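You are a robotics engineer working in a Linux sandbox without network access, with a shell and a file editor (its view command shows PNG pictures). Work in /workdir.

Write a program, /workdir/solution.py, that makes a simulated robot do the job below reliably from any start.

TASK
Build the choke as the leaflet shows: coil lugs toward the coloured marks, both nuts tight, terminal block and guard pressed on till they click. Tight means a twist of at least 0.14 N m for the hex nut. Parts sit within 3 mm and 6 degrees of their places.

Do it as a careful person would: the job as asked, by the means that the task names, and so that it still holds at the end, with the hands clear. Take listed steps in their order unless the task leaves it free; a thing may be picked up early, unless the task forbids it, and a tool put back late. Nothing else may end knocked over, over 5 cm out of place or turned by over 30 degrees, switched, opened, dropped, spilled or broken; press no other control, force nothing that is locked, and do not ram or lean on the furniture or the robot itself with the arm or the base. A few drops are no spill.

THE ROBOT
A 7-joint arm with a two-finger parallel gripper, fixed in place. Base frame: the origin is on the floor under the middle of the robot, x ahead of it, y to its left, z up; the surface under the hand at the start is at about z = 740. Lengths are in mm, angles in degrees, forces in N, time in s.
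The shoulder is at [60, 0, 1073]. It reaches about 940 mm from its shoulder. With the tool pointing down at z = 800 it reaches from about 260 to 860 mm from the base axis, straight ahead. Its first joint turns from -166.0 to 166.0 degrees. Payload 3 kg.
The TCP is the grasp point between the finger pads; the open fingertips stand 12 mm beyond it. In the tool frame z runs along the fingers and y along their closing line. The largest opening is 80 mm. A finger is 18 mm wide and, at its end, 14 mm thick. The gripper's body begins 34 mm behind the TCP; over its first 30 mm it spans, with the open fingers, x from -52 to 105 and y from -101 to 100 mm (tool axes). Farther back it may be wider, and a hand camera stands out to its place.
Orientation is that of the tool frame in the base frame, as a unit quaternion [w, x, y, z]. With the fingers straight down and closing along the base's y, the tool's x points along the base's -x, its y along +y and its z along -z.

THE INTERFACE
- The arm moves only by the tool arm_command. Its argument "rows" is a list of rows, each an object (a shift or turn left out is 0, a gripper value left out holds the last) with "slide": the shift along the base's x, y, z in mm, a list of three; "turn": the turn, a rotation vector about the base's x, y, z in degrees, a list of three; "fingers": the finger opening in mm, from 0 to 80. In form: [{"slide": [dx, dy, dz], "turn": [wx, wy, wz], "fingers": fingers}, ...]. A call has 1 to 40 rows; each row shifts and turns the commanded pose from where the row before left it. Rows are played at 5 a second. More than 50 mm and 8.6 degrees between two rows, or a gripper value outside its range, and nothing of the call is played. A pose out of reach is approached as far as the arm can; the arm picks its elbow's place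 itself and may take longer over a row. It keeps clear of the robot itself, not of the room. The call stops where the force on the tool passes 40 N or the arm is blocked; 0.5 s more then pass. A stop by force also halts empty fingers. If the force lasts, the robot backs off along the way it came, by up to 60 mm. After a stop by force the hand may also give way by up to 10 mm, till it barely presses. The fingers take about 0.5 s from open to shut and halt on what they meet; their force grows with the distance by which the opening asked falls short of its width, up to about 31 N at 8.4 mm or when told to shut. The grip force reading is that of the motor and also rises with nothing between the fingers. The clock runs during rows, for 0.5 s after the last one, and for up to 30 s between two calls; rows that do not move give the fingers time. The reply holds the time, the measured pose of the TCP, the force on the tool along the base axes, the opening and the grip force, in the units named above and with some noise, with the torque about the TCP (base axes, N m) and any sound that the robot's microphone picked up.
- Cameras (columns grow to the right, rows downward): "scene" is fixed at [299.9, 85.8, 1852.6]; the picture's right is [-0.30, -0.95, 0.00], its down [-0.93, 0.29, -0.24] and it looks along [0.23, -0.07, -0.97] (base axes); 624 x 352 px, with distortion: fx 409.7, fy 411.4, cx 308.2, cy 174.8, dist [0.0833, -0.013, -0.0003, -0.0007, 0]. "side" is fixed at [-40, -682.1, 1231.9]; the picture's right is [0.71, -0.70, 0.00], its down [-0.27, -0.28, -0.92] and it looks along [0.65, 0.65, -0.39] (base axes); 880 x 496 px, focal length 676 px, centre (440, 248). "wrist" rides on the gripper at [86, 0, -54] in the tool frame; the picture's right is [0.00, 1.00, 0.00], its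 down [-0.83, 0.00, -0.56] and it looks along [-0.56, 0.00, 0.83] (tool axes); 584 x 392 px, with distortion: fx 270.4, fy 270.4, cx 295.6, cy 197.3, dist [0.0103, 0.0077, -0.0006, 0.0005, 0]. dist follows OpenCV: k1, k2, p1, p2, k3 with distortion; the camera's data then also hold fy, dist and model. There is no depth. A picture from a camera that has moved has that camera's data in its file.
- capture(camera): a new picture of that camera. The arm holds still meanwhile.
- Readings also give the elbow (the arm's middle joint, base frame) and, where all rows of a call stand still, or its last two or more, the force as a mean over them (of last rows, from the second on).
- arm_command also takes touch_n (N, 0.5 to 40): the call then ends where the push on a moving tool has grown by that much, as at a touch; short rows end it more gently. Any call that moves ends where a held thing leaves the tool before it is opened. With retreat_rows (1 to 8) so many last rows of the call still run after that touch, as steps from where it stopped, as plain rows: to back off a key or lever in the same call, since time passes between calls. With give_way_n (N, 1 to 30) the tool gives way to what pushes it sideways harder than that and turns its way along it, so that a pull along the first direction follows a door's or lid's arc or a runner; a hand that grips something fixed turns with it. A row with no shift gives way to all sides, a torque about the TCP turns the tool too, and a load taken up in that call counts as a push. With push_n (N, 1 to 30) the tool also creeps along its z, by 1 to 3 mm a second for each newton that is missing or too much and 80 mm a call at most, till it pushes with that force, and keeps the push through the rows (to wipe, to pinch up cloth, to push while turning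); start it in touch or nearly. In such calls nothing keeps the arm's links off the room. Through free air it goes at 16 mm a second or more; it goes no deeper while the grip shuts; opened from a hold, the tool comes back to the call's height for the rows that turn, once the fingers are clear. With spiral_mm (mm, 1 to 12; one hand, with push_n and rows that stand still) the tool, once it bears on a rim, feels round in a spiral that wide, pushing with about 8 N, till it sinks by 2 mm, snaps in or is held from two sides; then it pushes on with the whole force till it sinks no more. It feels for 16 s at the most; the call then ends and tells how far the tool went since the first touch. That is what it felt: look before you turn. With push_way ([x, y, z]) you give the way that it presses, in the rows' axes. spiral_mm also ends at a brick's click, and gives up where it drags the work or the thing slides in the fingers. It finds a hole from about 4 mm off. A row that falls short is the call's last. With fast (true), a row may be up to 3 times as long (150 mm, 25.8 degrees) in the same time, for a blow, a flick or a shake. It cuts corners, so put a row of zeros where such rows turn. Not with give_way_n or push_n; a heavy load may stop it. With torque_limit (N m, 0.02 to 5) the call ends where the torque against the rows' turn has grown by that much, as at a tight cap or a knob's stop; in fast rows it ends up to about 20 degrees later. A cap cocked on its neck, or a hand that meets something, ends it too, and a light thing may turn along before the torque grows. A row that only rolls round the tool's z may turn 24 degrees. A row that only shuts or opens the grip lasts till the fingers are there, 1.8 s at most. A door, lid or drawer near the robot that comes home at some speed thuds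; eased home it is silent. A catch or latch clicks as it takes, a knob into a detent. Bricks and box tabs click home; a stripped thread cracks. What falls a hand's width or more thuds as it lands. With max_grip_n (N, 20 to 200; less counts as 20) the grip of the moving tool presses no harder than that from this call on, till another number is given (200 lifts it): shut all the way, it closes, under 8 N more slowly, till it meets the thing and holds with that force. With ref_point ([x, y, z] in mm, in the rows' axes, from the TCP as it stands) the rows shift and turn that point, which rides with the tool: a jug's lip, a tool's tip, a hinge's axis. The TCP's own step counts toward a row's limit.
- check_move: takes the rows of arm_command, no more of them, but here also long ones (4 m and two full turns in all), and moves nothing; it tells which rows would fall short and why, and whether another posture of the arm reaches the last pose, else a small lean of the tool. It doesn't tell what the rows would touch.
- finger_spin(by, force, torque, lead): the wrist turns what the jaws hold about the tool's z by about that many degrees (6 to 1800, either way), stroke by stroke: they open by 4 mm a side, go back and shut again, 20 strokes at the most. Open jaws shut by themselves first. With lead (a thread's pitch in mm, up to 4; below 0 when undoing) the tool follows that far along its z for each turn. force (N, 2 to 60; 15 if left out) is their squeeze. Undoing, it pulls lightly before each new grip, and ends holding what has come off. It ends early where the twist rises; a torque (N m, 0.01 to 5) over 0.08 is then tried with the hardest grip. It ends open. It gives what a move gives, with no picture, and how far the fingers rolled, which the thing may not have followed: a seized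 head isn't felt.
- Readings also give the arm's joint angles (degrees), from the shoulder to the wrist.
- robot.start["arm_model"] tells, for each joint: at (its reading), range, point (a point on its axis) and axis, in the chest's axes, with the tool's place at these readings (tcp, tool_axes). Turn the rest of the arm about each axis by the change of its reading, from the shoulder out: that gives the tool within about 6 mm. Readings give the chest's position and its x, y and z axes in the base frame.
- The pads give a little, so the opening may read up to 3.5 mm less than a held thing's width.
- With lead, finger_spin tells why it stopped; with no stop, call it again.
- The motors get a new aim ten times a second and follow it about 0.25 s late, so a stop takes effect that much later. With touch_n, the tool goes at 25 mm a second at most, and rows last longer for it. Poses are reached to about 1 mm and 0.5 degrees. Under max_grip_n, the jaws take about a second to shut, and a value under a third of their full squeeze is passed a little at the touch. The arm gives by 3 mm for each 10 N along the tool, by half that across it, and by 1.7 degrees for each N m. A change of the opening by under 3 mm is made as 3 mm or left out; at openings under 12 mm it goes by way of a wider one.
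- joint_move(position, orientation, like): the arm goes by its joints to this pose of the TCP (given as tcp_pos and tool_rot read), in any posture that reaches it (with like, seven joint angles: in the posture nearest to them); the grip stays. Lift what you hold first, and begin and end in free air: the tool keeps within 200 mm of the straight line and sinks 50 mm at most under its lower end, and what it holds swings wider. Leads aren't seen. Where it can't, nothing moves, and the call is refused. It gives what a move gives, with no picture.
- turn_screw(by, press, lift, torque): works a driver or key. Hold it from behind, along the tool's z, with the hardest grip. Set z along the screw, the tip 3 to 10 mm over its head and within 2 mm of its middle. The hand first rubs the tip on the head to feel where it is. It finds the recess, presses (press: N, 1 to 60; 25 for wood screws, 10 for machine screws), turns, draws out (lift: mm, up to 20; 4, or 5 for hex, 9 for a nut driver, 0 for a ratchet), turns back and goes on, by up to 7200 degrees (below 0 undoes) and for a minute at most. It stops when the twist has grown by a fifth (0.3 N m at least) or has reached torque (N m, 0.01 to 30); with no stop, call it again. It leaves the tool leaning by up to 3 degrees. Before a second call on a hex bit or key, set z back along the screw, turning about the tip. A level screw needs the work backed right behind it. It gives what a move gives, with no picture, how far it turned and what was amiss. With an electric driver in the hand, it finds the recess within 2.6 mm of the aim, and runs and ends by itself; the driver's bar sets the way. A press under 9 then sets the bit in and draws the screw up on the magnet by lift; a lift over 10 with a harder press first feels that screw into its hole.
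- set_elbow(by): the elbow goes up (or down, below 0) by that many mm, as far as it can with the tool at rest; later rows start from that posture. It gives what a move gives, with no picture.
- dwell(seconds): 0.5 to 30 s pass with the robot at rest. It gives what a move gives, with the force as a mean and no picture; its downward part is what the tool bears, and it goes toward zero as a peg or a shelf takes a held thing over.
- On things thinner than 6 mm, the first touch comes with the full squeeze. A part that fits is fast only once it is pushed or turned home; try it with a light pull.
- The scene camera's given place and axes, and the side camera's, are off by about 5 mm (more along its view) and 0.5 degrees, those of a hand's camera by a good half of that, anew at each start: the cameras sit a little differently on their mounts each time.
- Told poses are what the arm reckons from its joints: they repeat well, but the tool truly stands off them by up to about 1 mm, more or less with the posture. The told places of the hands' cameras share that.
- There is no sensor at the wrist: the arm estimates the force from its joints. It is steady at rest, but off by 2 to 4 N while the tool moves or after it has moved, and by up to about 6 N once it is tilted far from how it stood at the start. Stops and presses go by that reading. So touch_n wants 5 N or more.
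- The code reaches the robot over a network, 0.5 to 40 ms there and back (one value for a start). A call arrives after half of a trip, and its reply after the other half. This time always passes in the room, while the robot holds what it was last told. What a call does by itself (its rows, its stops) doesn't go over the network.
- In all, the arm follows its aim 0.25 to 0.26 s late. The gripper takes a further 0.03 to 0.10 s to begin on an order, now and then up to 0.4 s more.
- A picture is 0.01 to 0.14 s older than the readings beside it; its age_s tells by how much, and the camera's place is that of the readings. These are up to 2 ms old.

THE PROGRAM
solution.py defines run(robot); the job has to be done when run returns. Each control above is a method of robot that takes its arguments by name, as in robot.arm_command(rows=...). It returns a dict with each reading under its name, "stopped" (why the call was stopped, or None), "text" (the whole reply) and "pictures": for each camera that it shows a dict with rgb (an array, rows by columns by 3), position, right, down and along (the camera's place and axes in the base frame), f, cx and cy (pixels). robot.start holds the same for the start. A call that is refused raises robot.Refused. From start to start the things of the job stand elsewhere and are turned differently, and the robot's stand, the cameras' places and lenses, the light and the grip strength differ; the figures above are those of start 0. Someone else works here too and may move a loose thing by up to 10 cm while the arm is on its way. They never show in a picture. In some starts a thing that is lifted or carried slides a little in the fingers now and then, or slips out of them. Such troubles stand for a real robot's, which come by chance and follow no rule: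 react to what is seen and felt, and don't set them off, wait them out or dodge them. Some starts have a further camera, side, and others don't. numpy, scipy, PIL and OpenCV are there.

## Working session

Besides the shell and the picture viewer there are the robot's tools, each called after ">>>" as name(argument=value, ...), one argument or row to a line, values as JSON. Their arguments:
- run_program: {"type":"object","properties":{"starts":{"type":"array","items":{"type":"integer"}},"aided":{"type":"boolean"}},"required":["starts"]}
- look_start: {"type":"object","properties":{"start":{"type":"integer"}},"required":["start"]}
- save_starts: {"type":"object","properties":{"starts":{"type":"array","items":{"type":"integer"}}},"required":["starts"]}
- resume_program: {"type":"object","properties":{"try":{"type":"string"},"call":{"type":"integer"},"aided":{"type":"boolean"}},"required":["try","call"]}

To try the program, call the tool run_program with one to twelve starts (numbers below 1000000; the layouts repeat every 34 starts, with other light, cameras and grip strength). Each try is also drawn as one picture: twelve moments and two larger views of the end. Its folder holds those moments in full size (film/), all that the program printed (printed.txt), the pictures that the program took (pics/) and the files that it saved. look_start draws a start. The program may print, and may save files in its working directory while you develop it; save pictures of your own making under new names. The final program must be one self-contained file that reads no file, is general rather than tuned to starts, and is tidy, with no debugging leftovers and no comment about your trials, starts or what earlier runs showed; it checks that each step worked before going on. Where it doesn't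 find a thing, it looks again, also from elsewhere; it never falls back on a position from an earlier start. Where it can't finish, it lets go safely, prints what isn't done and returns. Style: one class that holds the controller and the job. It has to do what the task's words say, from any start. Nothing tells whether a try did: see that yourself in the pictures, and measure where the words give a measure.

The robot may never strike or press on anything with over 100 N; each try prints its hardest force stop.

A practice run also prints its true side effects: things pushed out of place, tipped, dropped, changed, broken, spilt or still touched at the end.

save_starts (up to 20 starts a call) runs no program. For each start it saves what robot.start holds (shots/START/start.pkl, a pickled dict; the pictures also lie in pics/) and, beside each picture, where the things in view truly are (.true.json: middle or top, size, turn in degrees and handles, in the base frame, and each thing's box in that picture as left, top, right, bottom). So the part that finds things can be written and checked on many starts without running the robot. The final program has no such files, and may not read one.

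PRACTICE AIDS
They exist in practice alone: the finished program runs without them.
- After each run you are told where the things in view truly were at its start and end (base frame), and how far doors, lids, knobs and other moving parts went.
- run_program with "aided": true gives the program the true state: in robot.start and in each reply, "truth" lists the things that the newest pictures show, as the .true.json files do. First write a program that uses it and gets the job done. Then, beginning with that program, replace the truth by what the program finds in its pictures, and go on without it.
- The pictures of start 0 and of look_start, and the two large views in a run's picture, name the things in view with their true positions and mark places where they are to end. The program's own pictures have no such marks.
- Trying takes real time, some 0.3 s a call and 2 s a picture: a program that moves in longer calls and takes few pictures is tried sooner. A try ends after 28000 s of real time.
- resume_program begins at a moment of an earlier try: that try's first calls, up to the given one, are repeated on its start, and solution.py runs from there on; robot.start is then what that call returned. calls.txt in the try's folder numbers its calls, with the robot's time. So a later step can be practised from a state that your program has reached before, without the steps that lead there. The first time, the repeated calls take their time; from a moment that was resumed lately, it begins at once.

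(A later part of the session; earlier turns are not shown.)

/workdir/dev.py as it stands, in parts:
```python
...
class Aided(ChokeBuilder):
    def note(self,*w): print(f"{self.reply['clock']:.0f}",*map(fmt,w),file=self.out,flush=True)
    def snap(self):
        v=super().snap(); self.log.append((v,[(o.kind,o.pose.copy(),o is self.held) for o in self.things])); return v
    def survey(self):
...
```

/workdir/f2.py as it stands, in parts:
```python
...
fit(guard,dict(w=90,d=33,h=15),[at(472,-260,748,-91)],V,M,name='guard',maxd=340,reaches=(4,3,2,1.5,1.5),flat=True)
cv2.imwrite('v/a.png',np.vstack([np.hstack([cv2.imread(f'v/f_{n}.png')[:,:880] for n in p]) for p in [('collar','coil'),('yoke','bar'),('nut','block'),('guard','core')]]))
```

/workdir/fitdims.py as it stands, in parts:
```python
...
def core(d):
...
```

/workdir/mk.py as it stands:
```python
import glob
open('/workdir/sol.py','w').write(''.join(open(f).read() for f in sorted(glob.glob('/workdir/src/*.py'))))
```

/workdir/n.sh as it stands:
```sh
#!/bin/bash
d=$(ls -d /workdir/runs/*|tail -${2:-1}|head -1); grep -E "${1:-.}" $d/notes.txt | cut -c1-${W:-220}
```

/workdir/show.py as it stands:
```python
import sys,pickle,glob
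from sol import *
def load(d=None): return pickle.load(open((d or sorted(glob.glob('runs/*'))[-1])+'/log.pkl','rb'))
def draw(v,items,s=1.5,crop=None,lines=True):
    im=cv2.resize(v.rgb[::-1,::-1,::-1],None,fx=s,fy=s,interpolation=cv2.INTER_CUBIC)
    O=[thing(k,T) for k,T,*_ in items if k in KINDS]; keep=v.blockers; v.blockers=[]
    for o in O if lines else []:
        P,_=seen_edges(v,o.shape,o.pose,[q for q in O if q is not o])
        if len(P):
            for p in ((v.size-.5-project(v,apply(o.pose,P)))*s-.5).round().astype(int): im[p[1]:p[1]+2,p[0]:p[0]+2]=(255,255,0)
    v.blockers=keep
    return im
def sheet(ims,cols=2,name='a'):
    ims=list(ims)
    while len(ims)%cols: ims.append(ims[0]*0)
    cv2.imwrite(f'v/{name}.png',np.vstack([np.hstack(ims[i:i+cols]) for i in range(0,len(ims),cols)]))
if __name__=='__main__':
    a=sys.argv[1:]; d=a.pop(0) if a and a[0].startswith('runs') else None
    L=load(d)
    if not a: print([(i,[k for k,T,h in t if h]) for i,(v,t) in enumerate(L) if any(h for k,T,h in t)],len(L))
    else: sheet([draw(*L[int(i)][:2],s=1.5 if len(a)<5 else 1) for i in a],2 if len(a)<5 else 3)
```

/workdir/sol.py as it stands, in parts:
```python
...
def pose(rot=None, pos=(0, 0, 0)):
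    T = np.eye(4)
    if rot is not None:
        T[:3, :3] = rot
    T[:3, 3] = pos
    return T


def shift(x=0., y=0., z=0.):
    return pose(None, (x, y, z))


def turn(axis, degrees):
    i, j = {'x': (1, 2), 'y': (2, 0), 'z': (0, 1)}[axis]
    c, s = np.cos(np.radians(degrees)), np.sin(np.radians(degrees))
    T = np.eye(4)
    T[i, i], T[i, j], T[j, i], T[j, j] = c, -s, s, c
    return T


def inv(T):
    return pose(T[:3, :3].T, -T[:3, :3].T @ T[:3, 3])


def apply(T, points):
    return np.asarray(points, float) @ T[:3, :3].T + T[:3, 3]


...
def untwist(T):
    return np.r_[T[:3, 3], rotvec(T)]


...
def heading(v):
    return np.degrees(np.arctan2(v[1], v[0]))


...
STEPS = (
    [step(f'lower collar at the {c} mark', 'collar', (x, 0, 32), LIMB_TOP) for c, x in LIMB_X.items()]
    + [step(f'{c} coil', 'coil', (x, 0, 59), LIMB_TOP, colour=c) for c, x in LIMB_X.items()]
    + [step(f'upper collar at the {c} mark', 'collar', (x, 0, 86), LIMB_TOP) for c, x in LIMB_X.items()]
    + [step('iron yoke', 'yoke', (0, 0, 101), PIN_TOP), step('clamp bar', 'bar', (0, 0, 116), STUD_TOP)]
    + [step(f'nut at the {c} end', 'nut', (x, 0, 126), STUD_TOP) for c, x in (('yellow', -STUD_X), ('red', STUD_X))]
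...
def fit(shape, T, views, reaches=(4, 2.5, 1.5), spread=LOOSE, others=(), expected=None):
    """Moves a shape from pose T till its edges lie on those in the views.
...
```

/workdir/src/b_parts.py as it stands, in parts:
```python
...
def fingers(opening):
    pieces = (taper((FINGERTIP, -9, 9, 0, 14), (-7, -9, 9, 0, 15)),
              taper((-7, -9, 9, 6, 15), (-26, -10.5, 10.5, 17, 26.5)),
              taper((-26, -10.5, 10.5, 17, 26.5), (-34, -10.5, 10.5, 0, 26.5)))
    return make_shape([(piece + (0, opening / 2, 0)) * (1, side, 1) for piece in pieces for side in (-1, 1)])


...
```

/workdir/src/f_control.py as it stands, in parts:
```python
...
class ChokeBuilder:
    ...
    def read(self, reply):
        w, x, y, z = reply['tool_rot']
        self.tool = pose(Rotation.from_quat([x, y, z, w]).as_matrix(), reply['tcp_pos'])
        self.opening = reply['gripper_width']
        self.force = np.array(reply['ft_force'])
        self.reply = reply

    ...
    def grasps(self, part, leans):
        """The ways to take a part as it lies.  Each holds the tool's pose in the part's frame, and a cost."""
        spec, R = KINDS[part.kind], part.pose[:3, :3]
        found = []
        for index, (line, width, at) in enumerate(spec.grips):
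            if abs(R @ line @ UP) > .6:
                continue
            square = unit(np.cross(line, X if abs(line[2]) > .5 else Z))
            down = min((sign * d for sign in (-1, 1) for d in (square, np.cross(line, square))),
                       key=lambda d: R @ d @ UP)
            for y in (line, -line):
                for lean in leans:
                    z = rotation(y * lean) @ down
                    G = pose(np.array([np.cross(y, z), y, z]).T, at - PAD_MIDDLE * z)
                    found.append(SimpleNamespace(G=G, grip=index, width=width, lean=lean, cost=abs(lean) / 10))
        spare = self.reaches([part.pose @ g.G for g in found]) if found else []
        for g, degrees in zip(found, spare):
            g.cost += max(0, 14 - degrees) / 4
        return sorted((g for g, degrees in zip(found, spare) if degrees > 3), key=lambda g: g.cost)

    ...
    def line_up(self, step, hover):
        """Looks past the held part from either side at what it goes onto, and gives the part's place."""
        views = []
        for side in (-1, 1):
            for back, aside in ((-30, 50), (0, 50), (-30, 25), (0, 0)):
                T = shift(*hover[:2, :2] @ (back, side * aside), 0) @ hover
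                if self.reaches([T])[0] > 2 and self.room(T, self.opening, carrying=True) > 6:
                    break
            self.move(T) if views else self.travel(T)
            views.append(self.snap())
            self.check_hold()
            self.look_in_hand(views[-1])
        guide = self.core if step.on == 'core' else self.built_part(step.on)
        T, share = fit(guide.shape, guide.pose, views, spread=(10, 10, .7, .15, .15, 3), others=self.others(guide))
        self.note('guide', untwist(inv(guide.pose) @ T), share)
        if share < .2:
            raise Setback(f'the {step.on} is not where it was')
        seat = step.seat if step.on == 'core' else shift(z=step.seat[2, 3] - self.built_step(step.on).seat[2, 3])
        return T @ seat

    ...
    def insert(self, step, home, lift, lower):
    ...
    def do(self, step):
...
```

```bash
cd /workdir; W=170 ./n.sh 'STEP|guide|insert|spiral|verify|SETB|Error|Setback|stop|calib'; ./n.sh settle | wc -l; python3 show.py; python3 show.py -1 -2
```

```text
16 calibrated [ 0.99 -1.76  1.71 -0.13 -0.11  0.19] [562.62 -35.92 740.32   0.04   0.02 -95.31] 0.72
16 STEP lower collar at the yellow mark
27 stop stopped in row 3: the force on the tool changed by as much as was asked; the commanded pose now lies on the row's line, as far along as the tool got [-1.2 -1.2 -0
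39 guide [ 0.04 -0.41 -0.38  0.08 -0.04  0.  ] 0.79
47 insert lower collar at the yellow mark [-0.19 -0.49 26.89  0.23 -0.07 -0.08] short -0.59 lift 27.47 [ 1.  -0.9  0.6] None
54 verify [ 0.26 -0.31 -0.4  -0.22  3.21 -0.16] 0.80
54 STEP lower collar at the green mark
73 guide [ 0.22  0.12 -0.42  0.21 -0.06 -0.03] 0.73
83 insert lower collar at the green mark [ 0.32 -0.49 27.22  0.2  -0.07  0.11] short -0.25 lift 27.47 [ 0.3 -0.7 -1. ] None
89 verify [ 0.    0.49  0.37 -0.31  0.06 -0.07] 0.73
89 STEP lower collar at the red mark
113 guide [-0.13  0.1  -0.33 -0.03 -0.01 -0.02] 0.73
129 insert lower collar at the red mark [ 0.28  0.09 24.75 -0.05 -0.    0.04] short 0.33 lift 24.42 [ 0.1 -0.4  0. ] None
136 verify [ 0.03  0.12 -0.58  0.42  3.23  0.83] 0.79
136 STEP yellow coil
162 guide [ 0.32 -0.19 -0.48  0.1  -0.05 -0.01] 0.83
174 stop stopped in row 20: the force on the tool changed by as much as was asked; the commanded pose now lies on the row's line, as far along as the tool got [-0.4 -0.7 
174 insert yellow coil [-0.34  0.07  0.67 -0.48  0.16  0.07] short 0.67 lift 0.00 [-0.4 -0.7 -2.8] None
180 verify [ 0.02 -0.89  1.04 -0.48 -1.14  0.07] 0.90
180 STEP green coil
210 guide [ 0.24  0.38 -1.04  0.12 -0.09  0.05] 0.66
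222 stop stopped in row 20: the force on the tool changed by as much as was asked; the commanded pose now lies on the row's line, as far along as the tool got [ 0.9  1.6 
222 insert green coil [ 0.01 -0.15  1.22  0.01  0.28 -0.35] short 1.22 lift 0.00 [ 0.9  1.6 -1.3] None
228 verify [ 0.49 -1.05  2.16 -0.46  0.06 -0.38] 0.91
228 STEP red coil
246 guide [-0.07 -0.12 -0.67 -0.04 -0.06  0.09] 0.74
257 stop stopped in row 20: the force on the tool changed by as much as was asked; the commanded pose now lies on the row's line, as far along as the tool got [-0.5 -0.9 
257 insert red coil [ 0.02 -1.19  1.28 -0.01 -0.03  0.41] short 1.28 lift 0.00 [-0.5 -0.9 -2.8] None
264 verify [ 0.06 -0.21  1.06 -0.27  1.74  0.07] 0.86
264 STEP upper collar at the yellow mark
282 guide [ 0.26 -0.33 -0.3   0.05 -0.08  0.04] 0.78
290 stop stopped in row 4: the force on the tool changed by as much as was asked; the commanded pose now lies on the row's line, as far along as the tool got [-2.3 -0.4  
290 insert upper collar at the yellow mark [ 0.52  0.07  0.68  0.2  -0.13 -0.28] short 0.68 lift 0.00 [-2.3 -0.4  1.7] None
296 verify [-0.12  0.48 -0.45  0.25 -1.54 -0.49] 0.87
296 STEP upper collar at the green mark
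320 guide [ 0.18 -0.29  0.15  0.04 -0.03  0.1 ] 0.77
327 insert upper collar at the green mark [ 0.57 -0.15 -0.16 -0.08 -0.11  0.16] short -0.16 lift 0.00 [-0.5 -0.1  5. ] None
334 verify [ 0.4   1.03 -0.6   0.12  0.37  0.12] 0.82
334 STEP upper collar at the red mark
353 guide [-0.18  0.25  0.17  0.19 -0.03  0.01] 0.77
359 insert upper collar at the red mark [ 0.24  0.33 -0.2   0.32  0.19  0.23] short -0.20 lift 0.00 [-1.7  0.5  3.8] None
365 verify [-0.06  0.66 -0.94  0.16  1.45 -0.01] 0.90
365 STEP iron yoke
369 SETBACK no grasp
395 guide [-0.17  0.4  -0.55  0.04  0.12  0.06] 0.64
404 insert iron yoke [-0.25  0.01  0.94  0.06 -0.18 -0.2 ] short 0.94 lift 0.00 [ 0.4  0.1 -3. ] None
411 verify [-0.37 -0.12  1.15  0.35  0.28 -0.15] 0.80
411 STEP clamp bar
430 guide [0. 0. 0. 0. 0. 0.] 0.00
430 SETBACK the core is not where it was
    raise Setback(f'the {step.on} is not where it was')
sol.Setback: the core is not where it was
31
[(7, ['collar']), (8, ['collar']), (9, ['collar']), (13, ['collar']), (14, ['collar']), (15, ['collar']), (19, ['collar']), (20, ['collar']), (21, ['collar']), (25, ['coil']), (26, ['coil']), (27, ['coil']), (31, ['coil']), (32, ['coil']), (33, ['coil']), (37, ['coil']), (38, ['coil']), (39, ['coil']), (43, ['collar']), (44, ['collar']), (45, ['collar']), (49, ['collar']), (50, ['collar']), (51, ['collar']), (55, ['collar']), (56, ['collar']), (57, ['collar']), (62, ['yoke']), (63, ['yoke']), (64, ['yoke']), (68, ['bar']), (69, ['bar'])] 70
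```

View /workdir/v/a.png

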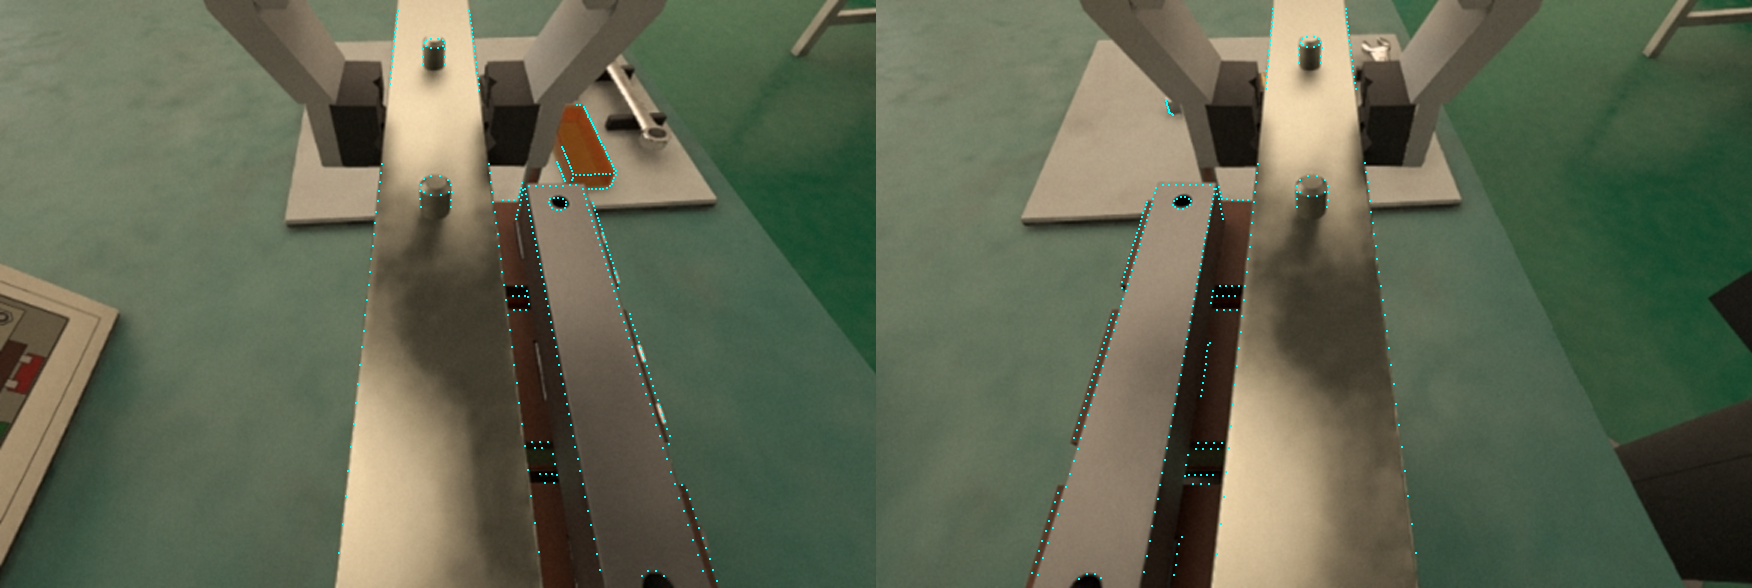

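```bash
cd /workdir; tail -32 runs/008_start0/calls.txt | cut -c1-110; W=200 ./n.sh . | tail -22
```

```text
252 383.6 s arm_command
253 392.3 s arm_command
254 393.4 s arm_command
255 393.4 s capture
256 394.9 s arm_command
257 394.9 s capture
258 396.1 s arm_command
259 397.6 s arm_command
260 397.6 s capture
261 398.9 s arm_command
262 400.2 s arm_command
263 401.5 s arm_command
264 402.8 s arm_command
265 404.3 s arm_command
266 406.1 s arm_command
267 407.2 s arm_command
268 411.4 s arm_command
269 411.4 s capture
270 411.4 s capture
271 415.0 s arm_command
272 415.0 s capture
273 418.2 s arm_command
274 418.2 s capture
275 419.7 s arm_command
276 420.6 s arm_command
277 421.9 s arm_command
278 422.8 s arm_command
279 424.5 s arm_command
280 428.5 s arm_command
281 428.5 s capture
282 430.1 s arm_command
283 430.1 s capture
415 grasp 0 0 38 0.00
418 before grasp [ 0.06 -0.16  0.24 -0.14  0.02  0.01] 0.87
423 grip 23.80 [-0.02  1.41  0.93 -0.07  0.08  0.23]
428 in hand [ 0.02  0.1  -0.15  0.22  0.34 -0.07] 0.77
430 in hand [-0.1  -0.08  0.07 -0.36  0.02  0.04] 0.78
430 guide [0. 0. 0. 0. 0. 0.] 0.00
430 SETBACK the core is not where it was
Traceback (most recent call last):
  File "/workdir/dev.py", line 39, in run
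    try: b.run()
         ~~~~~^^
  File "/workdir/sol.py", line 988, in run
    self.do(step)
    ~~~~~~~^^^^^^
  File "/workdir/sol.py", line 978, in do
    self.put_on(step)
    ~~~~~~~~~~~^^^^^^
  File "/workdir/sol.py", line 928, in put_on
    seat = self.line_up(step, shift(z=to_rim + over) @ self.core.pose @ step.seat @ S @ self.grasp)
  File "/workdir/sol.py", line 910, in line_up
    raise Setback(f'the {step.on} is not where it was')
sol.Setback: the core is not where it was
```

```bash
cd /workdir; python3 - <<'E'
p='src/f_control.py'; s=open(p).read()
s=s.replace("for back, aside in ((-30, 50), (0, 50), (-30, 25), (0, 0)):","for back, aside in ((45, 65) if step.kind == 'bar' else (-30, 50), (0, 50), (-30, 25), (0, 0)):")
s=s.replace("T = shift(*hover[:2, :2] @ (back, side * aside), 0) @ hover","T = shift(*hover[:2, :2] @ (back, side * aside), 0) @ hover")
open(p,'w').write(s)
E
python3 mk.py; cat > solution.py <<'E'
import sys; sys.path.insert(0,'/workdir')
from dev import *
import os
def run(robot):
    st=pickle.load(open('/workdir/shots/0/start.pkl','rb')); st.update(robot.start); robot.start=st
    b=Aided(robot); b.out=open('notes.txt','w'); b.log=[]; b.n=0; b.cwd=os.getcwd(); b.colours=['yellow','green','red']
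    b.survey()
    L=pickle.load(open('/workdir/runs/008_start0/log.pkl','rb'))
    v,T=L[65]; b.mount=inv(v.told)@v.camera
    for o,(k,P,h) in zip(b.things,T):
        o.pose=P
        if k in('collar','coil','yoke'): o.seated=True; o.margin=.3; b.built[str(id(o))]=o
    try:
      for step in STEPS[10:]:
        b.note('STEP',step.name); b.do(step)
    except Exception: traceback.print_exc(file=b.out)
    b.out.close(); pickle.dump(b.log,open('log.pkl','wb'))
E
```

```text
(no output)
```

>>> resume_program(
  try="008_start0",
  call=268,
  aided=true,
)

```text
start 0: the program ran to its end; ended at 449 s after 27 calls; force stops 0; side effects: none; picture: runs/009_start0/film.png
truly, at the start (base frame, mm): choke core middle [562.0, -36.0, 808.0], turned -95.0 degrees; insulating collar middle [515.0, 238.0, 752.0], turned -23.0 degrees; insulating collar middle [710.0, -7.0, 744.0], turned -35.0 degrees; choke coil middle [573.0, 368.0, 771.0], turned 147.0 degrees; insulating collar middle [531.0, 163.0, 752.0], turned 11.0 degrees; insulating collar middle [409.0, 324.0, 748.0], turned 14.0 degrees; choke coil middle [749.0, 392.0, 767.0], turned -153.0 degrees; insulating collar middle [425.0, 4.0, 744.0], turned -130.0 degrees; insulating collar middle [699.0, 249.0, 752.0], turned 122.0 degrees; choke coil middle [670.0, -123.0, 763.0], turned 159.0 degrees; iron yoke middle [813.0, -345.0, 751.0], turned 120.0 degrees; clamp bar middle [663.0, -335.0, 755.0], turned -91.0 degrees; hex nut middle [604.0, -331.0, 754.0], turned -14.0 degrees; hex nut middle [596.0, -392.0, 754.0], turned 98.0 degrees; terminal block middle [491.0, -350.0, 760.0], turned 3.0 degrees; terminal guard middle [472.0, -260.0, 755.0], turned -91.0 degrees
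truly, at the end (base frame, mm): choke core middle [562.0, -36.0, 808.0], turned -95.0 degrees; insulating collar middle [563.0, -36.0, 772.0], turned -95.0 degrees; insulating collar middle [568.0, 26.0, 826.0], turned -96.0 degrees; choke coil middle [563.0, 26.0, 799.0], turned -95.0 degrees; insulating collar middle [557.0, -98.0, 772.0], turned -94.0 degrees; insulating collar middle [557.0, -98.0, 826.0], turned -95.0 degrees; choke coil middle [558.0, -36.0, 799.0], turned -96.0 degrees; insulating collar middle [568.0, 25.0, 772.0], turned 84.0 degrees; insulating collar middle [563.0, -37.0, 826.0], turned -95.0 degrees; choke coil middle [553.0, -98.0, 799.0], turned -95.0 degrees; iron yoke middle [563.0, -36.0, 842.0], turned -96.0 degrees; clamp bar middle [563.0, -36.0, 860.0], turned -95.0 degrees; hex nut middle [604.0, -331.0, 754.0], turned -14.0 degrees; hex nut middle [596.0, -392.0, 754.0], turned 98.0 degrees; terminal block middle [491.0, -350.0, 760.0], turned 3.0 degrees; terminal guard middle [472.0, -260.0, 755.0], turned -91.0 degrees
```

```bash
cd /workdir; W=420 ./n.sh '.' | grep -v settle
```

```text
411 STEP clamp bar
415 look bar [ 663.54 -334.53  752.21] [-0.48  0.53  0.71  0.37  0.01 -0.43] 0.88
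415 grasp 0 0 38 0.00
418 before grasp [ 0.04 -0.19  0.25 -0.14  0.1   0.06] 0.87
422 grip 23.80 [-0.21 -0.52 -0.56 -0.18  0.15 -0.26]
429 in hand [ 0.23  0.09 -0.65 -0.01  0.09  0.29] 0.72
431 in hand [ 0.14 -0.04 -0.54 -0.23  0.62  0.04] 0.72
431 guide [-0.07 -0.21 -0.36  0.1  -0.02  0.01] 0.82
433 in hand [-0.37  0.02  0.41  0.04 -0.15 -0.03] 0.73
438 stop stopped in row 10: the force on the tool changed by as much as was asked; the commanded pose now lies on the row's line, as far along as the tool got [ 0.  -0.9 -2. ] [562.4 -36.3 865.2]
438 insert clamp bar [ 0.35 -0.05  0.42  0.1  -0.05  0.01] short 0.42 lift 0.00 [ 0.  -0.9 -2. ] None
445 verify [ 0.22  0.63  0.85  0.67  0.19 -0.05] 0.77
445 STEP nut at the yellow end
449 look nut [ 603.98 -330.82  755.73] [ 0.03  0.18  1.73 -0.7   0.07 -0.23] 0.80
Traceback (most recent call last):
  File "solution.py", line 15, in run
    b.note('STEP',step.name); b.do(step)
                              ~~~~^^^^^^
  File "/workdir/sol.py", line 975, in do
    raise Setback('no grasp')
sol.Setback: no grasp
```

```bash
cd /workdir; python3 - <<'E'
p='src/f_control.py'; s=open(p).read()
s=s.replace("""                    found.append(SimpleNamespace(G=G,""","""                    beyond = (apply(G, fingers(round(width)).corners) @ down).max() - np.abs(spec.half * down).sum()
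                    G = shift(*-down * max(0, beyond + (2 if part.kind == 'nut' else .7))) @ G
                    found.append(SimpleNamespace(G=G,""")
open(p,'w').write(s)
s=open('solution.py').read()
s=s.replace("008_start0/log.pkl","009_start0/log.pkl").replace("L[65]","L[-1]").replace("'yoke')","'yoke','bar')").replace("b.built[str(id(o))]=o","b.built['clamp bar' if k=='bar' else str(id(o))]=o").replace("STEPS[10:]","STEPS[11:]")
open('solution.py','w').write(s)
E
python3 mk.py; tail -5 runs/009_start0/calls.txt
```

```text
291 444.8 s arm_command
292 444.8 s capture
293 444.8 s capture
294 449.3 s arm_command
295 449.3 s capture
```

>>> resume_program(
  try="009_start0",
  call=291,
  aided=true,
)

```text
start 0: the program ran to its end; ended at 1001 s after 82 calls; force stops 0; side effects: choke block is still touched; picture: runs/010_start0/film.png
truly, at the start (base frame, mm): choke core middle [562.0, -36.0, 808.0], turned -95.0 degrees; insulating collar middle [515.0, 238.0, 752.0], turned -23.0 degrees; insulating collar middle [710.0, -7.0, 744.0], turned -35.0 degrees; choke coil middle [573.0, 368.0, 771.0], turned 147.0 degrees; insulating collar middle [531.0, 163.0, 752.0], turned 11.0 degrees; insulating collar middle [409.0, 324.0, 748.0], turned 14.0 degrees; choke coil middle [749.0, 392.0, 767.0], turned -153.0 degrees; insulating collar middle [425.0, 4.0, 744.0], turned -130.0 degrees; insulating collar middle [699.0, 249.0, 752.0], turned 122.0 degrees; choke coil middle [670.0, -123.0, 763.0], turned 159.0 degrees; iron yoke middle [813.0, -345.0, 751.0], turned 120.0 degrees; clamp bar middle [663.0, -335.0, 755.0], turned -91.0 degrees; hex nut middle [604.0, -331.0, 754.0], turned -14.0 degrees; hex nut middle [596.0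, -392.0, 754.0], turned 98.0 degrees; terminal block middle [491.0, -350.0, 760.0], turned 3.0 degrees; terminal guard middle [472.0, -260.0, 755.0], turned -91.0 degrees
truly, at the end (base frame, mm): choke core middle [562.0, -36.0, 808.0], turned -95.0 degrees; insulating collar middle [563.0, -36.0, 772.0], turned -95.0 degrees; insulating collar middle [568.0, 26.0, 826.0], turned -96.0 degrees; choke coil middle [563.0, 26.0, 799.0], turned -95.0 degrees; insulating collar middle [556.0, -98.0, 772.0], turned -94.0 degrees; insulating collar middle [557.0, -98.0, 826.0], turned -95.0 degrees; choke coil middle [558.0, -36.0, 799.0], turned -95.0 degrees; insulating collar middle [568.0, 25.0, 772.0], turned 84.0 degrees; insulating collar middle [562.0, -37.0, 826.0], turned -95.0 degrees; choke coil middle [552.0, -97.0, 799.0], turned -95.0 degrees; iron yoke middle [562.0, -36.0, 842.0], turned -95.0 degrees; clamp bar middle [562.0, -36.0, 867.0], turned -95.0 degrees; hex nut middle [572.0, 68.0, 864.0], turned -56.0 degrees; hex nut middle [555.0, -134.0, 882.0], turned 179.0 degrees; terminal block middle [562.0, -36.0, 884.0], turned -96.0 degrees; terminal guard middle [472.0, -260.0, 755.0], turned -91.0 degrees
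```

```bash
cd /workdir; W=520 ./n.sh '.' | grep -v settle
```

```text
445 STEP nut at the yellow end
449 look nut [ 603.86 -330.7   755.17] [-0.05  0.33  1.17 -0.62 -0.3   0.58] 0.80
449 grasp 0 0 27 2.52
453 before grasp [ 0.71 -0.63 -0.72  1.2   0.67  1.52] 0.67
457 grip 12.60 [-0.1  -0.34 -0.26  0.14  0.25  0.21]
463 in hand [-0.73  0.07  0.26 -0.02 -1.11 -0.03] 0.74
465 in hand [ 0.14 -0.02 -0.08 -0.14 -0.07  0.11] 0.77
465 guide [-0.29 -0.3  -0.56 -0.11  0.05  0.12] 0.77
467 in hand [-0.59  0.02  0.39  0.22  0.06 -0.18] 0.83
477 stop stopped in row 3: the force on the tool changed by as much as was asked; the commanded pose now lies on the row's line, as far along as the tool got [ 0.4 -1.  -0.5] [572.9  69.3 889.6]
477 insert nut at the yellow end [-0.21  0.14 16.5  -0.22 -0.12  0.05] short 16.50 lift 0.00 [ 0.4 -1.  -0.5] None
546 spin [572.3  69.  885.6] 0]] fingers rolled: 1200.0 strokes: 8
612 spin [572.1  69.4 882.4] 0]] fingers rolled: 1080.0 strokes: 7
682 spin [572.3  68.5 880.3] 0]] fingers rolled: 700.0 strokes: 8 stopped: the twist at the wrist rose to the torque asked for
686 verify [-1.77  0.65  1.09 -0.41 -1.13  6.17] 0.75
686 STEP nut at the red end
691 look nut [ 595.39 -391.41  755.73] [0.84 0.11 1.73 0.46 0.37 0.53] 0.78
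691 grasp 0 0 27 2.59
693 before grasp [-0.68 -0.33 -1.25 -0.8  -0.02  0.98] 0.77
698 grip 12.60 [ 0.19 -0.06  0.42  0.16  0.18  0.33]
703 in hand [-0.1  -0.05  0.21 -0.02  0.43  0.03] 0.90
704 in hand [ 0.07 -0.    0.04 -0.03  0.02 -0.07] 0.94
704 guide [-0.16  0.01  0.17  0.11  0.06  0.13] 0.76
706 in hand [-0.09  0.   -0.06  0.   -0.01  0.05] 0.80
710 stop stopped in row 3: the force on the tool changed by as much as was asked; the commanded pose now lies on the row's line, as far along as the tool got [-2.2 -2.1  2.6] [ 553.4 -140.5  892.6]
710 insert nut at the red end [ 0.47  0.11 18.04  0.07 -0.01 -0.09] short 18.04 lift 0.00 [-2.2 -2.1  2.6] None
770 spin [ 552.7 -141.3  891.7] 0]] fingers rolled: 1020.0 strokes: 7
838 spin [ 553.1 -140.2  893.4] 0]] fingers rolled: 1080.0 strokes: 7
906 spin [ 554.7 -140.7  897.4] 0]] fingers rolled: 1080.0 strokes: 7
965 spin [ 555.  -140.7  901.4] 0]] fingers rolled: 720.0 strokes: 5 stopped: the grip shut on nothing
967 spin [ 555.  -140.7  901.4] 0]] fingers rolled: 0.0 strokes: 0 stopped: the jaws are shut, and hold nothing
969 spin [ 555.  -140.7  901.4] 0]] fingers rolled: 0.0 strokes: 0 stopped: the jaws are shut, and hold nothing
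971 spin [ 555.  -140.7  901.4] 0]] fingers rolled: 0.0 strokes: 0 stopped: the jaws are shut, and hold nothing
973 spin [ 555.  -140.7  901.4] 0]] fingers rolled: 0.0 strokes: 0 stopped: the jaws are shut, and hold nothing
976 verify [-7.31 -1.93 -9.2  -2.09 26.19 -0.57] 0.26
976 STEP terminal block
980 look block [ 491.3  -349.6   755.17] [ 0.32  0.39  0.67 -0.17 -0.11  0.33] 0.80
980 grasp 0 0 46 0.20
982 before grasp [-0.13  0.2   0.31  0.03  0.2  -0.07] 0.78
987 grip 31.70 [-0.27  0.08  0.33  0.03 -0.08 -0.05]
994 in hand [ 0.07  0.04 -0.16  0.07 -0.11  0.08] 0.53
995 in hand [ 0.06  0.   -0.04  0.06 -0.07  0.06] 0.53
995 guide [ 0.05 -0.03  0.06  0.01 -0.02 -0.73] 0.23
997 in hand [-0.03 -0.01  0.02 -0.08 -0.11 -0.01] 0.56
1001 stop None [-0.9  0.6 12.1] [562.4 -35.  884.5]
Traceback (most recent call last):
  File "solution.py", line 15, in run
    b.note('STEP',step.name); b.do(step)
                              ~~~~^^^^^^
  File "/workdir/sol.py", line 980, in do
    self.put_on(step)
    ~~~~~~~~~~~^^^^^^
  File "/workdir/sol.py", line 937, in put_on
    raise Setback('the hand met something on its way')
sol.Setback: the hand met something on its way
```

View /workdir/runs/010_start0/film.png

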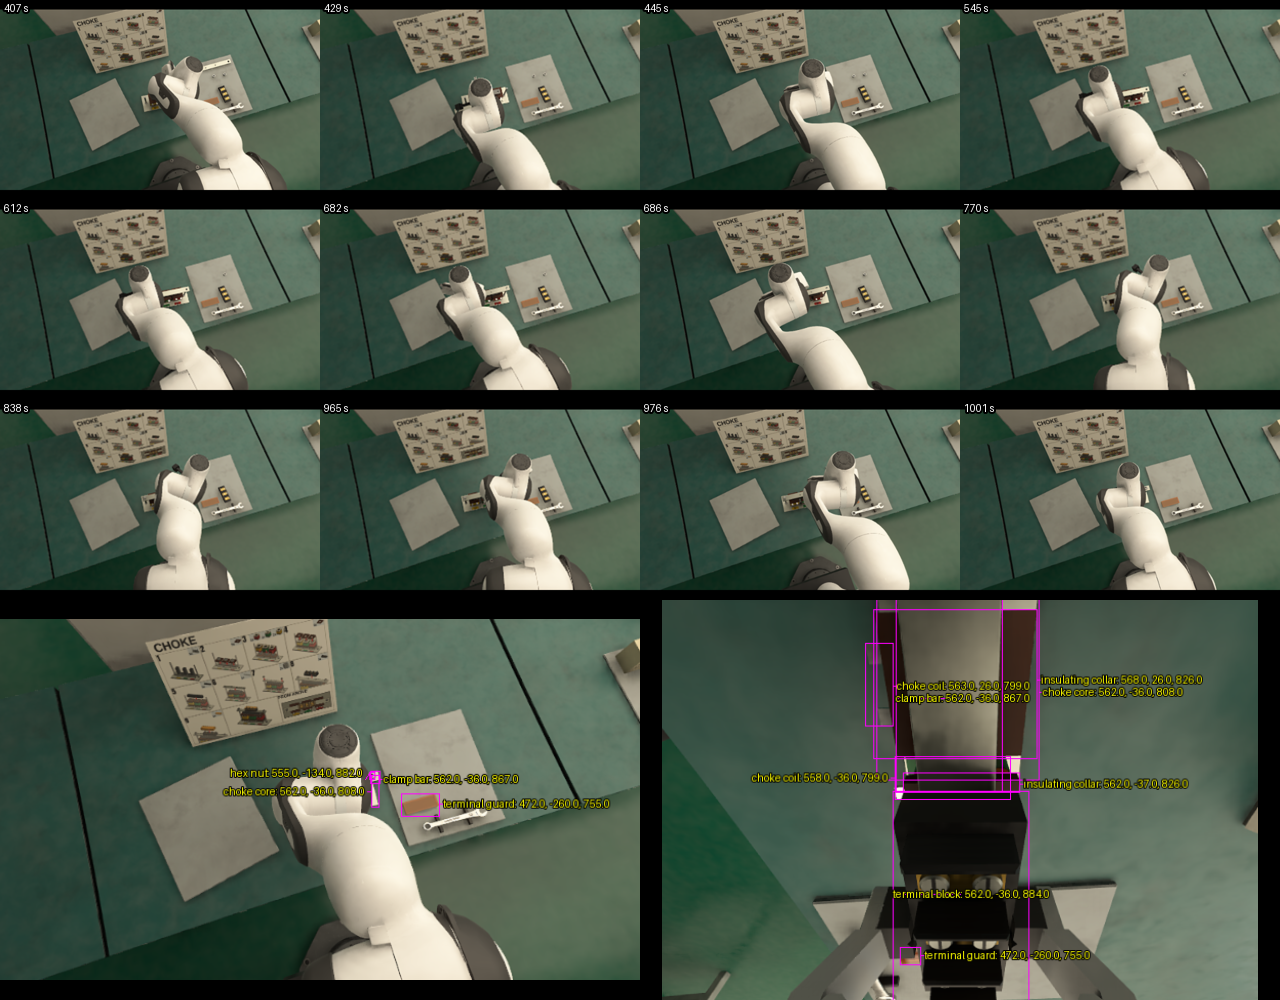

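```bash
cd /workdir; python3 show.py; python3 show.py 5 8 11 14; cat runs/010_start0/calls.txt | grep -n spin | head; ls runs/010_start0
```

```text
[(2, ['nut']), (3, ['nut']), (4, ['nut']), (8, ['nut']), (9, ['nut']), (10, ['nut']), (14, ['block']), (15, ['block']), (16, ['block'])] 17
317:317 545.5 s finger_spin
318:318 612.3 s finger_spin
319:319 681.8 s finger_spin
343:343 770.1 s finger_spin
344:344 837.9 s finger_spin
345:345 905.6 s finger_spin
346:346 964.6 s finger_spin
347:347 966.7 s finger_spin
348:348 968.7 s finger_spin
349:349 970.7 s finger_spin
calls.txt
film
film.png
log.pkl
notes.txt
pics
printed.txt
solution.py
```

View /workdir/v/a.png

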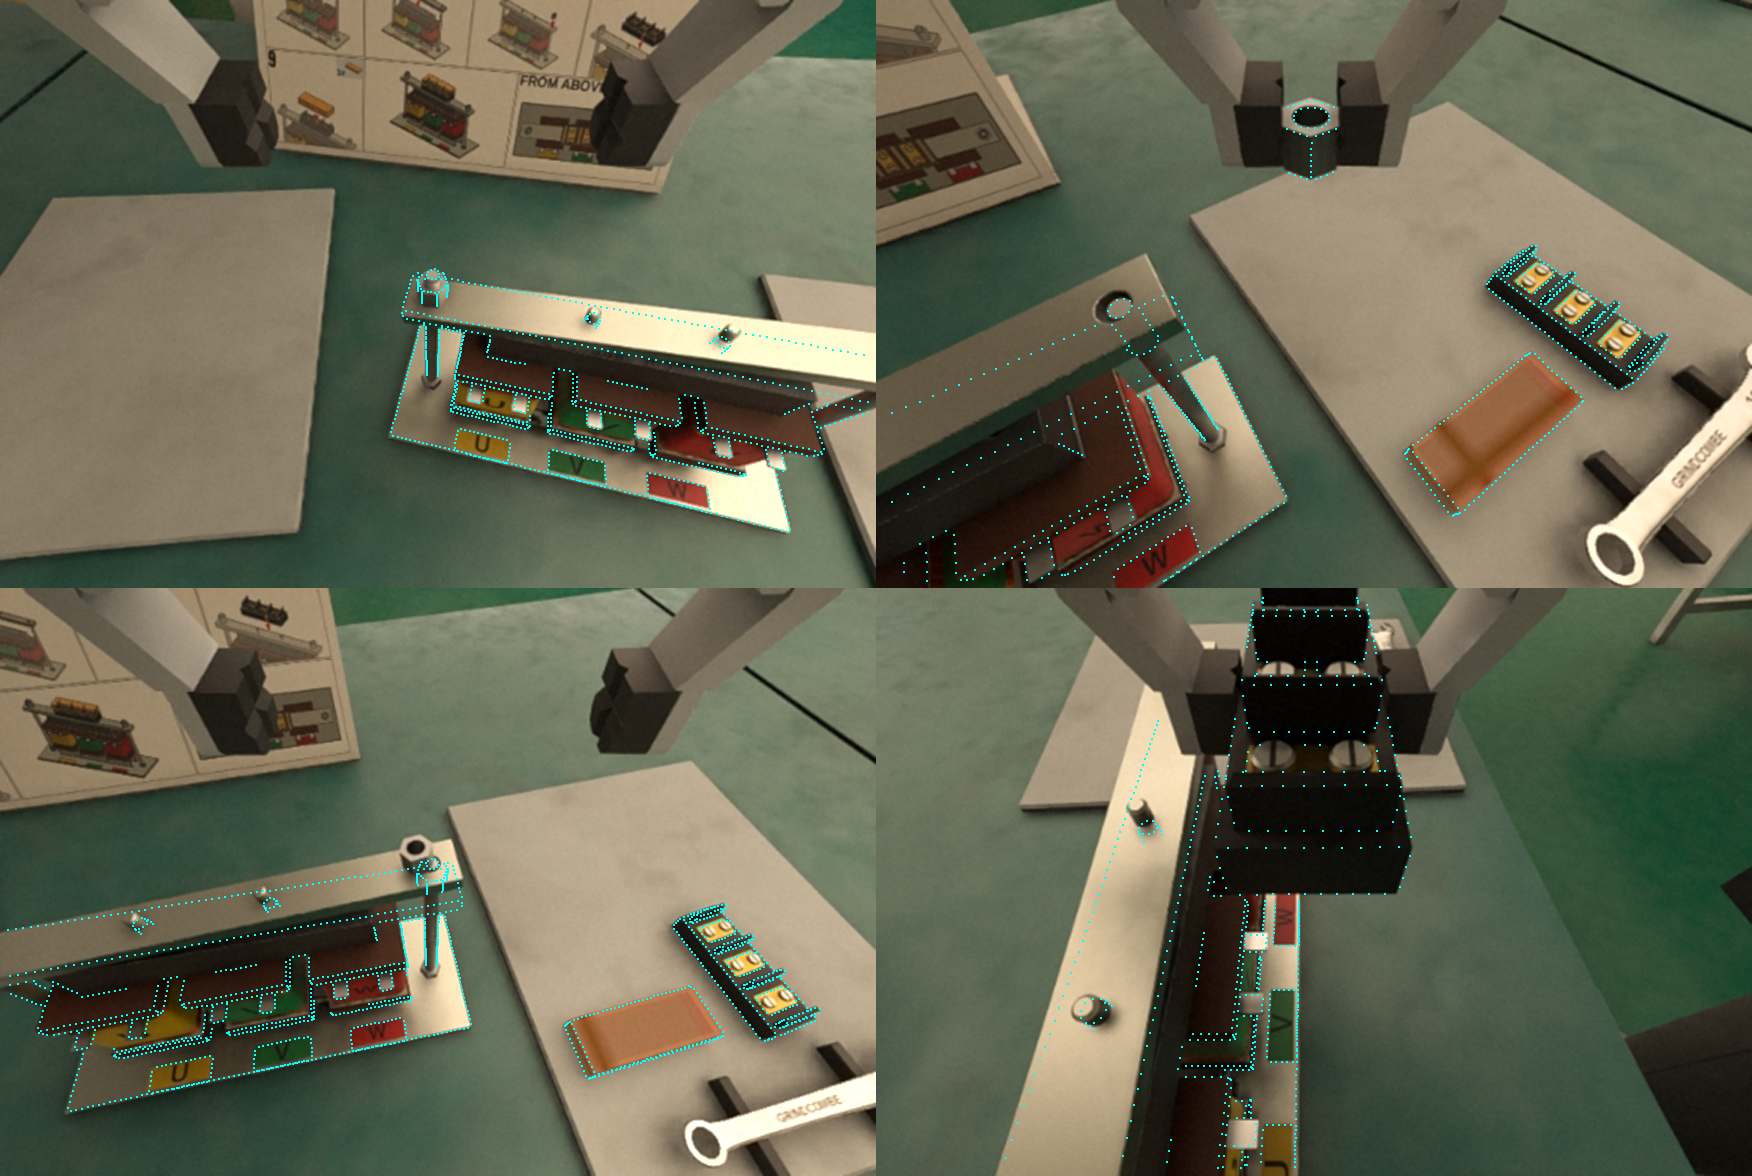

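```bash
cd /workdir
cat > solution.py <<'E'
import sys; sys.path.insert(0,'/workdir')
from dev import *
import os
def run(robot):
    st=pickle.load(open('/workdir/shots/0/start.pkl','rb')); st.update(robot.start); robot.start=st
    b=Aided(robot); b.out=open('notes.txt','w'); b.log=[]; b.n=0; b.cwd=os.getcwd(); b.colours=['yellow','green','red']
    b.survey()
    L=pickle.load(open('/workdir/runs/010_start0/log.pkl','rb'))
    v,T=L[4]; b.mount=inv(v.told)@v.camera
    for o,(k,P,h) in zip(b.things,T):
        o.pose=P
        if h: nut=o
    def z():
        v=b.snap()
        A=b.core.pose@shift(-105,0,0)
        R=[fit(nut.shape,A@shift(z=h)@turn('z',a),[v],(4,2.5,1.5),(.7,.7,10,1,1,30)) for h in np.arange(122,146,2) for a in (0,20,40)]
        P,s=max(R,key=lambda r:r[1]); nut.pose=P
        return untwist(inv(A)@P),s,b.tool[2,3]-740,heading((inv(b.tool)@P)[:3,0])%60, heading(b.tool[:3,0])
    b.note(z(),b.opening)
    for by in (60,120,180,360,360,720):
        r=robot.finger_spin(by=by,force=20,torque=.2,lead=1.25); b.read(r)
        b.note(by,*z(),b.opening,b.force,r['text'].split('chest axes')[1][50:], [t['centre'] for t in r.get('truth',[]) if 'nut' in t['name']])
    b.note(list(r), r['text'])
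    b.out.close(); pickle.dump(b.log,open('log.pkl','wb'))
E
```

```text
(no output)
```

>>> resume_program(
  try="010_start0",
  call=316,
  aided=true,
)

```text
start 0: the program ran to its end; ended at 611 s after 13 calls; force stops 0; side effects: none; picture: runs/011_start0/film.png
truly, at the start (base frame, mm): choke core middle [562.0, -36.0, 808.0], turned -95.0 degrees; insulating collar middle [515.0, 238.0, 752.0], turned -23.0 degrees; insulating collar middle [710.0, -7.0, 744.0], turned -35.0 degrees; choke coil middle [573.0, 368.0, 771.0], turned 147.0 degrees; insulating collar middle [531.0, 163.0, 752.0], turned 11.0 degrees; insulating collar middle [409.0, 324.0, 748.0], turned 14.0 degrees; choke coil middle [749.0, 392.0, 767.0], turned -153.0 degrees; insulating collar middle [425.0, 4.0, 744.0], turned -130.0 degrees; insulating collar middle [699.0, 249.0, 752.0], turned 122.0 degrees; choke coil middle [670.0, -123.0, 763.0], turned 159.0 degrees; iron yoke middle [813.0, -345.0, 751.0], turned 120.0 degrees; clamp bar middle [663.0, -335.0, 755.0], turned -91.0 degrees; hex nut middle [604.0, -331.0, 754.0], turned -14.0 degrees; hex nut middle [596.0, -392.0, 754.0], turned 98.0 degrees; terminal block middle [491.0, -350.0, 760.0], turned 3.0 degrees; terminal guard middle [472.0, -260.0, 755.0], turned -91.0 degrees
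truly, at the end (base frame, mm): choke core middle [562.0, -36.0, 808.0], turned -95.0 degrees; insulating collar middle [563.0, -36.0, 772.0], turned -95.0 degrees; insulating collar middle [568.0, 25.0, 826.0], turned -96.0 degrees; choke coil middle [563.0, 26.0, 799.0], turned -95.0 degrees; insulating collar middle [557.0, -98.0, 772.0], turned -94.0 degrees; insulating collar middle [557.0, -98.0, 826.0], turned -95.0 degrees; choke coil middle [558.0, -36.0, 799.0], turned -95.0 degrees; insulating collar middle [568.0, 25.0, 772.0], turned 84.0 degrees; insulating collar middle [563.0, -37.0, 826.0], turned -95.0 degrees; choke coil middle [553.0, -98.0, 799.0], turned -95.0 degrees; iron yoke middle [563.0, -36.0, 842.0], turned -96.0 degrees; clamp bar middle [563.0, -36.0, 860.0], turned -95.0 degrees; hex nut middle [572.0, 68.0, 868.0], turned -6.0 degrees; hex nut middle [596.0, -392.0, 754.0], turned 98.0 degrees; terminal block middle [491.0, -350.0, 760.0], turned 3.0 degrees; terminal guard middle [472.0, -260.0, 755.0], turned -91.0 degrees
```

```bash
cd /workdir; W=1200 ./n.sh '.' ; python3 show.py 0 1 3 6
```

```text
477 (array([ -0.14,  -0.04, 142.23,  -0.3 ,  -0.32,   0.09]), np.float64(0.8368872665123228), np.float64(149.88209371091887), np.float64(0.08079142778085924), np.float64(-155.13299404895653)) 12.60
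483 60 [  0.17  -0.38 134.32   0.7   -0.07   0.95] 0.91 149.73 59.14 144.78 21.60 [ 0.9 -0.8 -0.3] 0]] fingers rolled: 60.0 strokes: 1 [[572.0, 68.0, 874.0], [596.0, -392.0, 754.0]]
497 120 [  0.02  -0.5  133.59   0.6   -0.17   1.03] 0.89 149.07 59.33 145.04 21.20 [ 0.7 -1.9 -1.3] 0]] fingers rolled: 120.0 strokes: 2 [[572.0, 68.0, 874.0], [596.0, -392.0, 754.0]]
513 180 [  0.07  -0.73 133.21   0.82   0.14   1.33] 0.88 148.90 58.62 144.65 21.20 [-2.1 -2.3  0.5] 0]] fingers rolled: 180.0 strokes: 2 [[572.0, 68.0, 873.0], [596.0, -392.0, 754.0]]
539 360 [ -0.01  -0.65 132.04   0.85   0.15   1.13] 0.87 148.08 58.82 144.64 21.20 [ 0.1 -0.1  1.7] 0]] fingers rolled: 360.0 strokes: 3 [[572.0, 68.0, 872.0], [596.0, -392.0, 754.0]]
565 360 [ -0.2   -0.68 130.66   0.8    0.14   1.65] 0.87 146.58 58.18 144.52 21.20 [-0.4 -2.2  0.2] 0]] fingers rolled: 360.0 strokes: 3 [[572.0, 68.0, 870.0], [596.0, -392.0, 754.0]]
611 720 [  0.17  -0.7  128.     0.8    0.03   1.19] 0.76 144.57 58.23 144.10 21.20 [-2.3 -1.6  0.9] 0]] fingers rolled: 720.0 strokes: 5 [[572.0, 68.0, 868.0], [596.0, -392.0, 754.0]]
611 ['stopped', 'text', 'clock', 'tcp_pos', 'tool_rot', 'ft_force', 'mean force', 'wrist_torque', 'gripper_width', 'grasp_force', 'joint angles', 'elbow', 'chest position', 'chest axes', 'fingers rolled', 'strokes', 'truth', 'pictures'] clock: 611.1 tcp_pos: [572.0, 68.7, 884.7] tool_rot: [-0.017, 0.307, 0.951, -0.008] ft_force: [-2.3, -1.6, 0.9] mean force: [-2.28, -1.54, 0.88] wrist_torque: [0.15, -0.17, 0.07] gripper_width: 21.2 grasp_force: 0.1 joint angles: [9.0, 12.7, -1.3, 132.6, 0.4, 36.8, 43.2] elbow: [208.0, 21.9, 1362.9] chest position: [-0.1, 0.0, 1073.0] chest axes: [[1.0, 0.0, 0.0], [0.0, 1.0, 0.0], [0.0, 0.0, 1.0]] fingers rolled: 720.0 strokes: 5
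```

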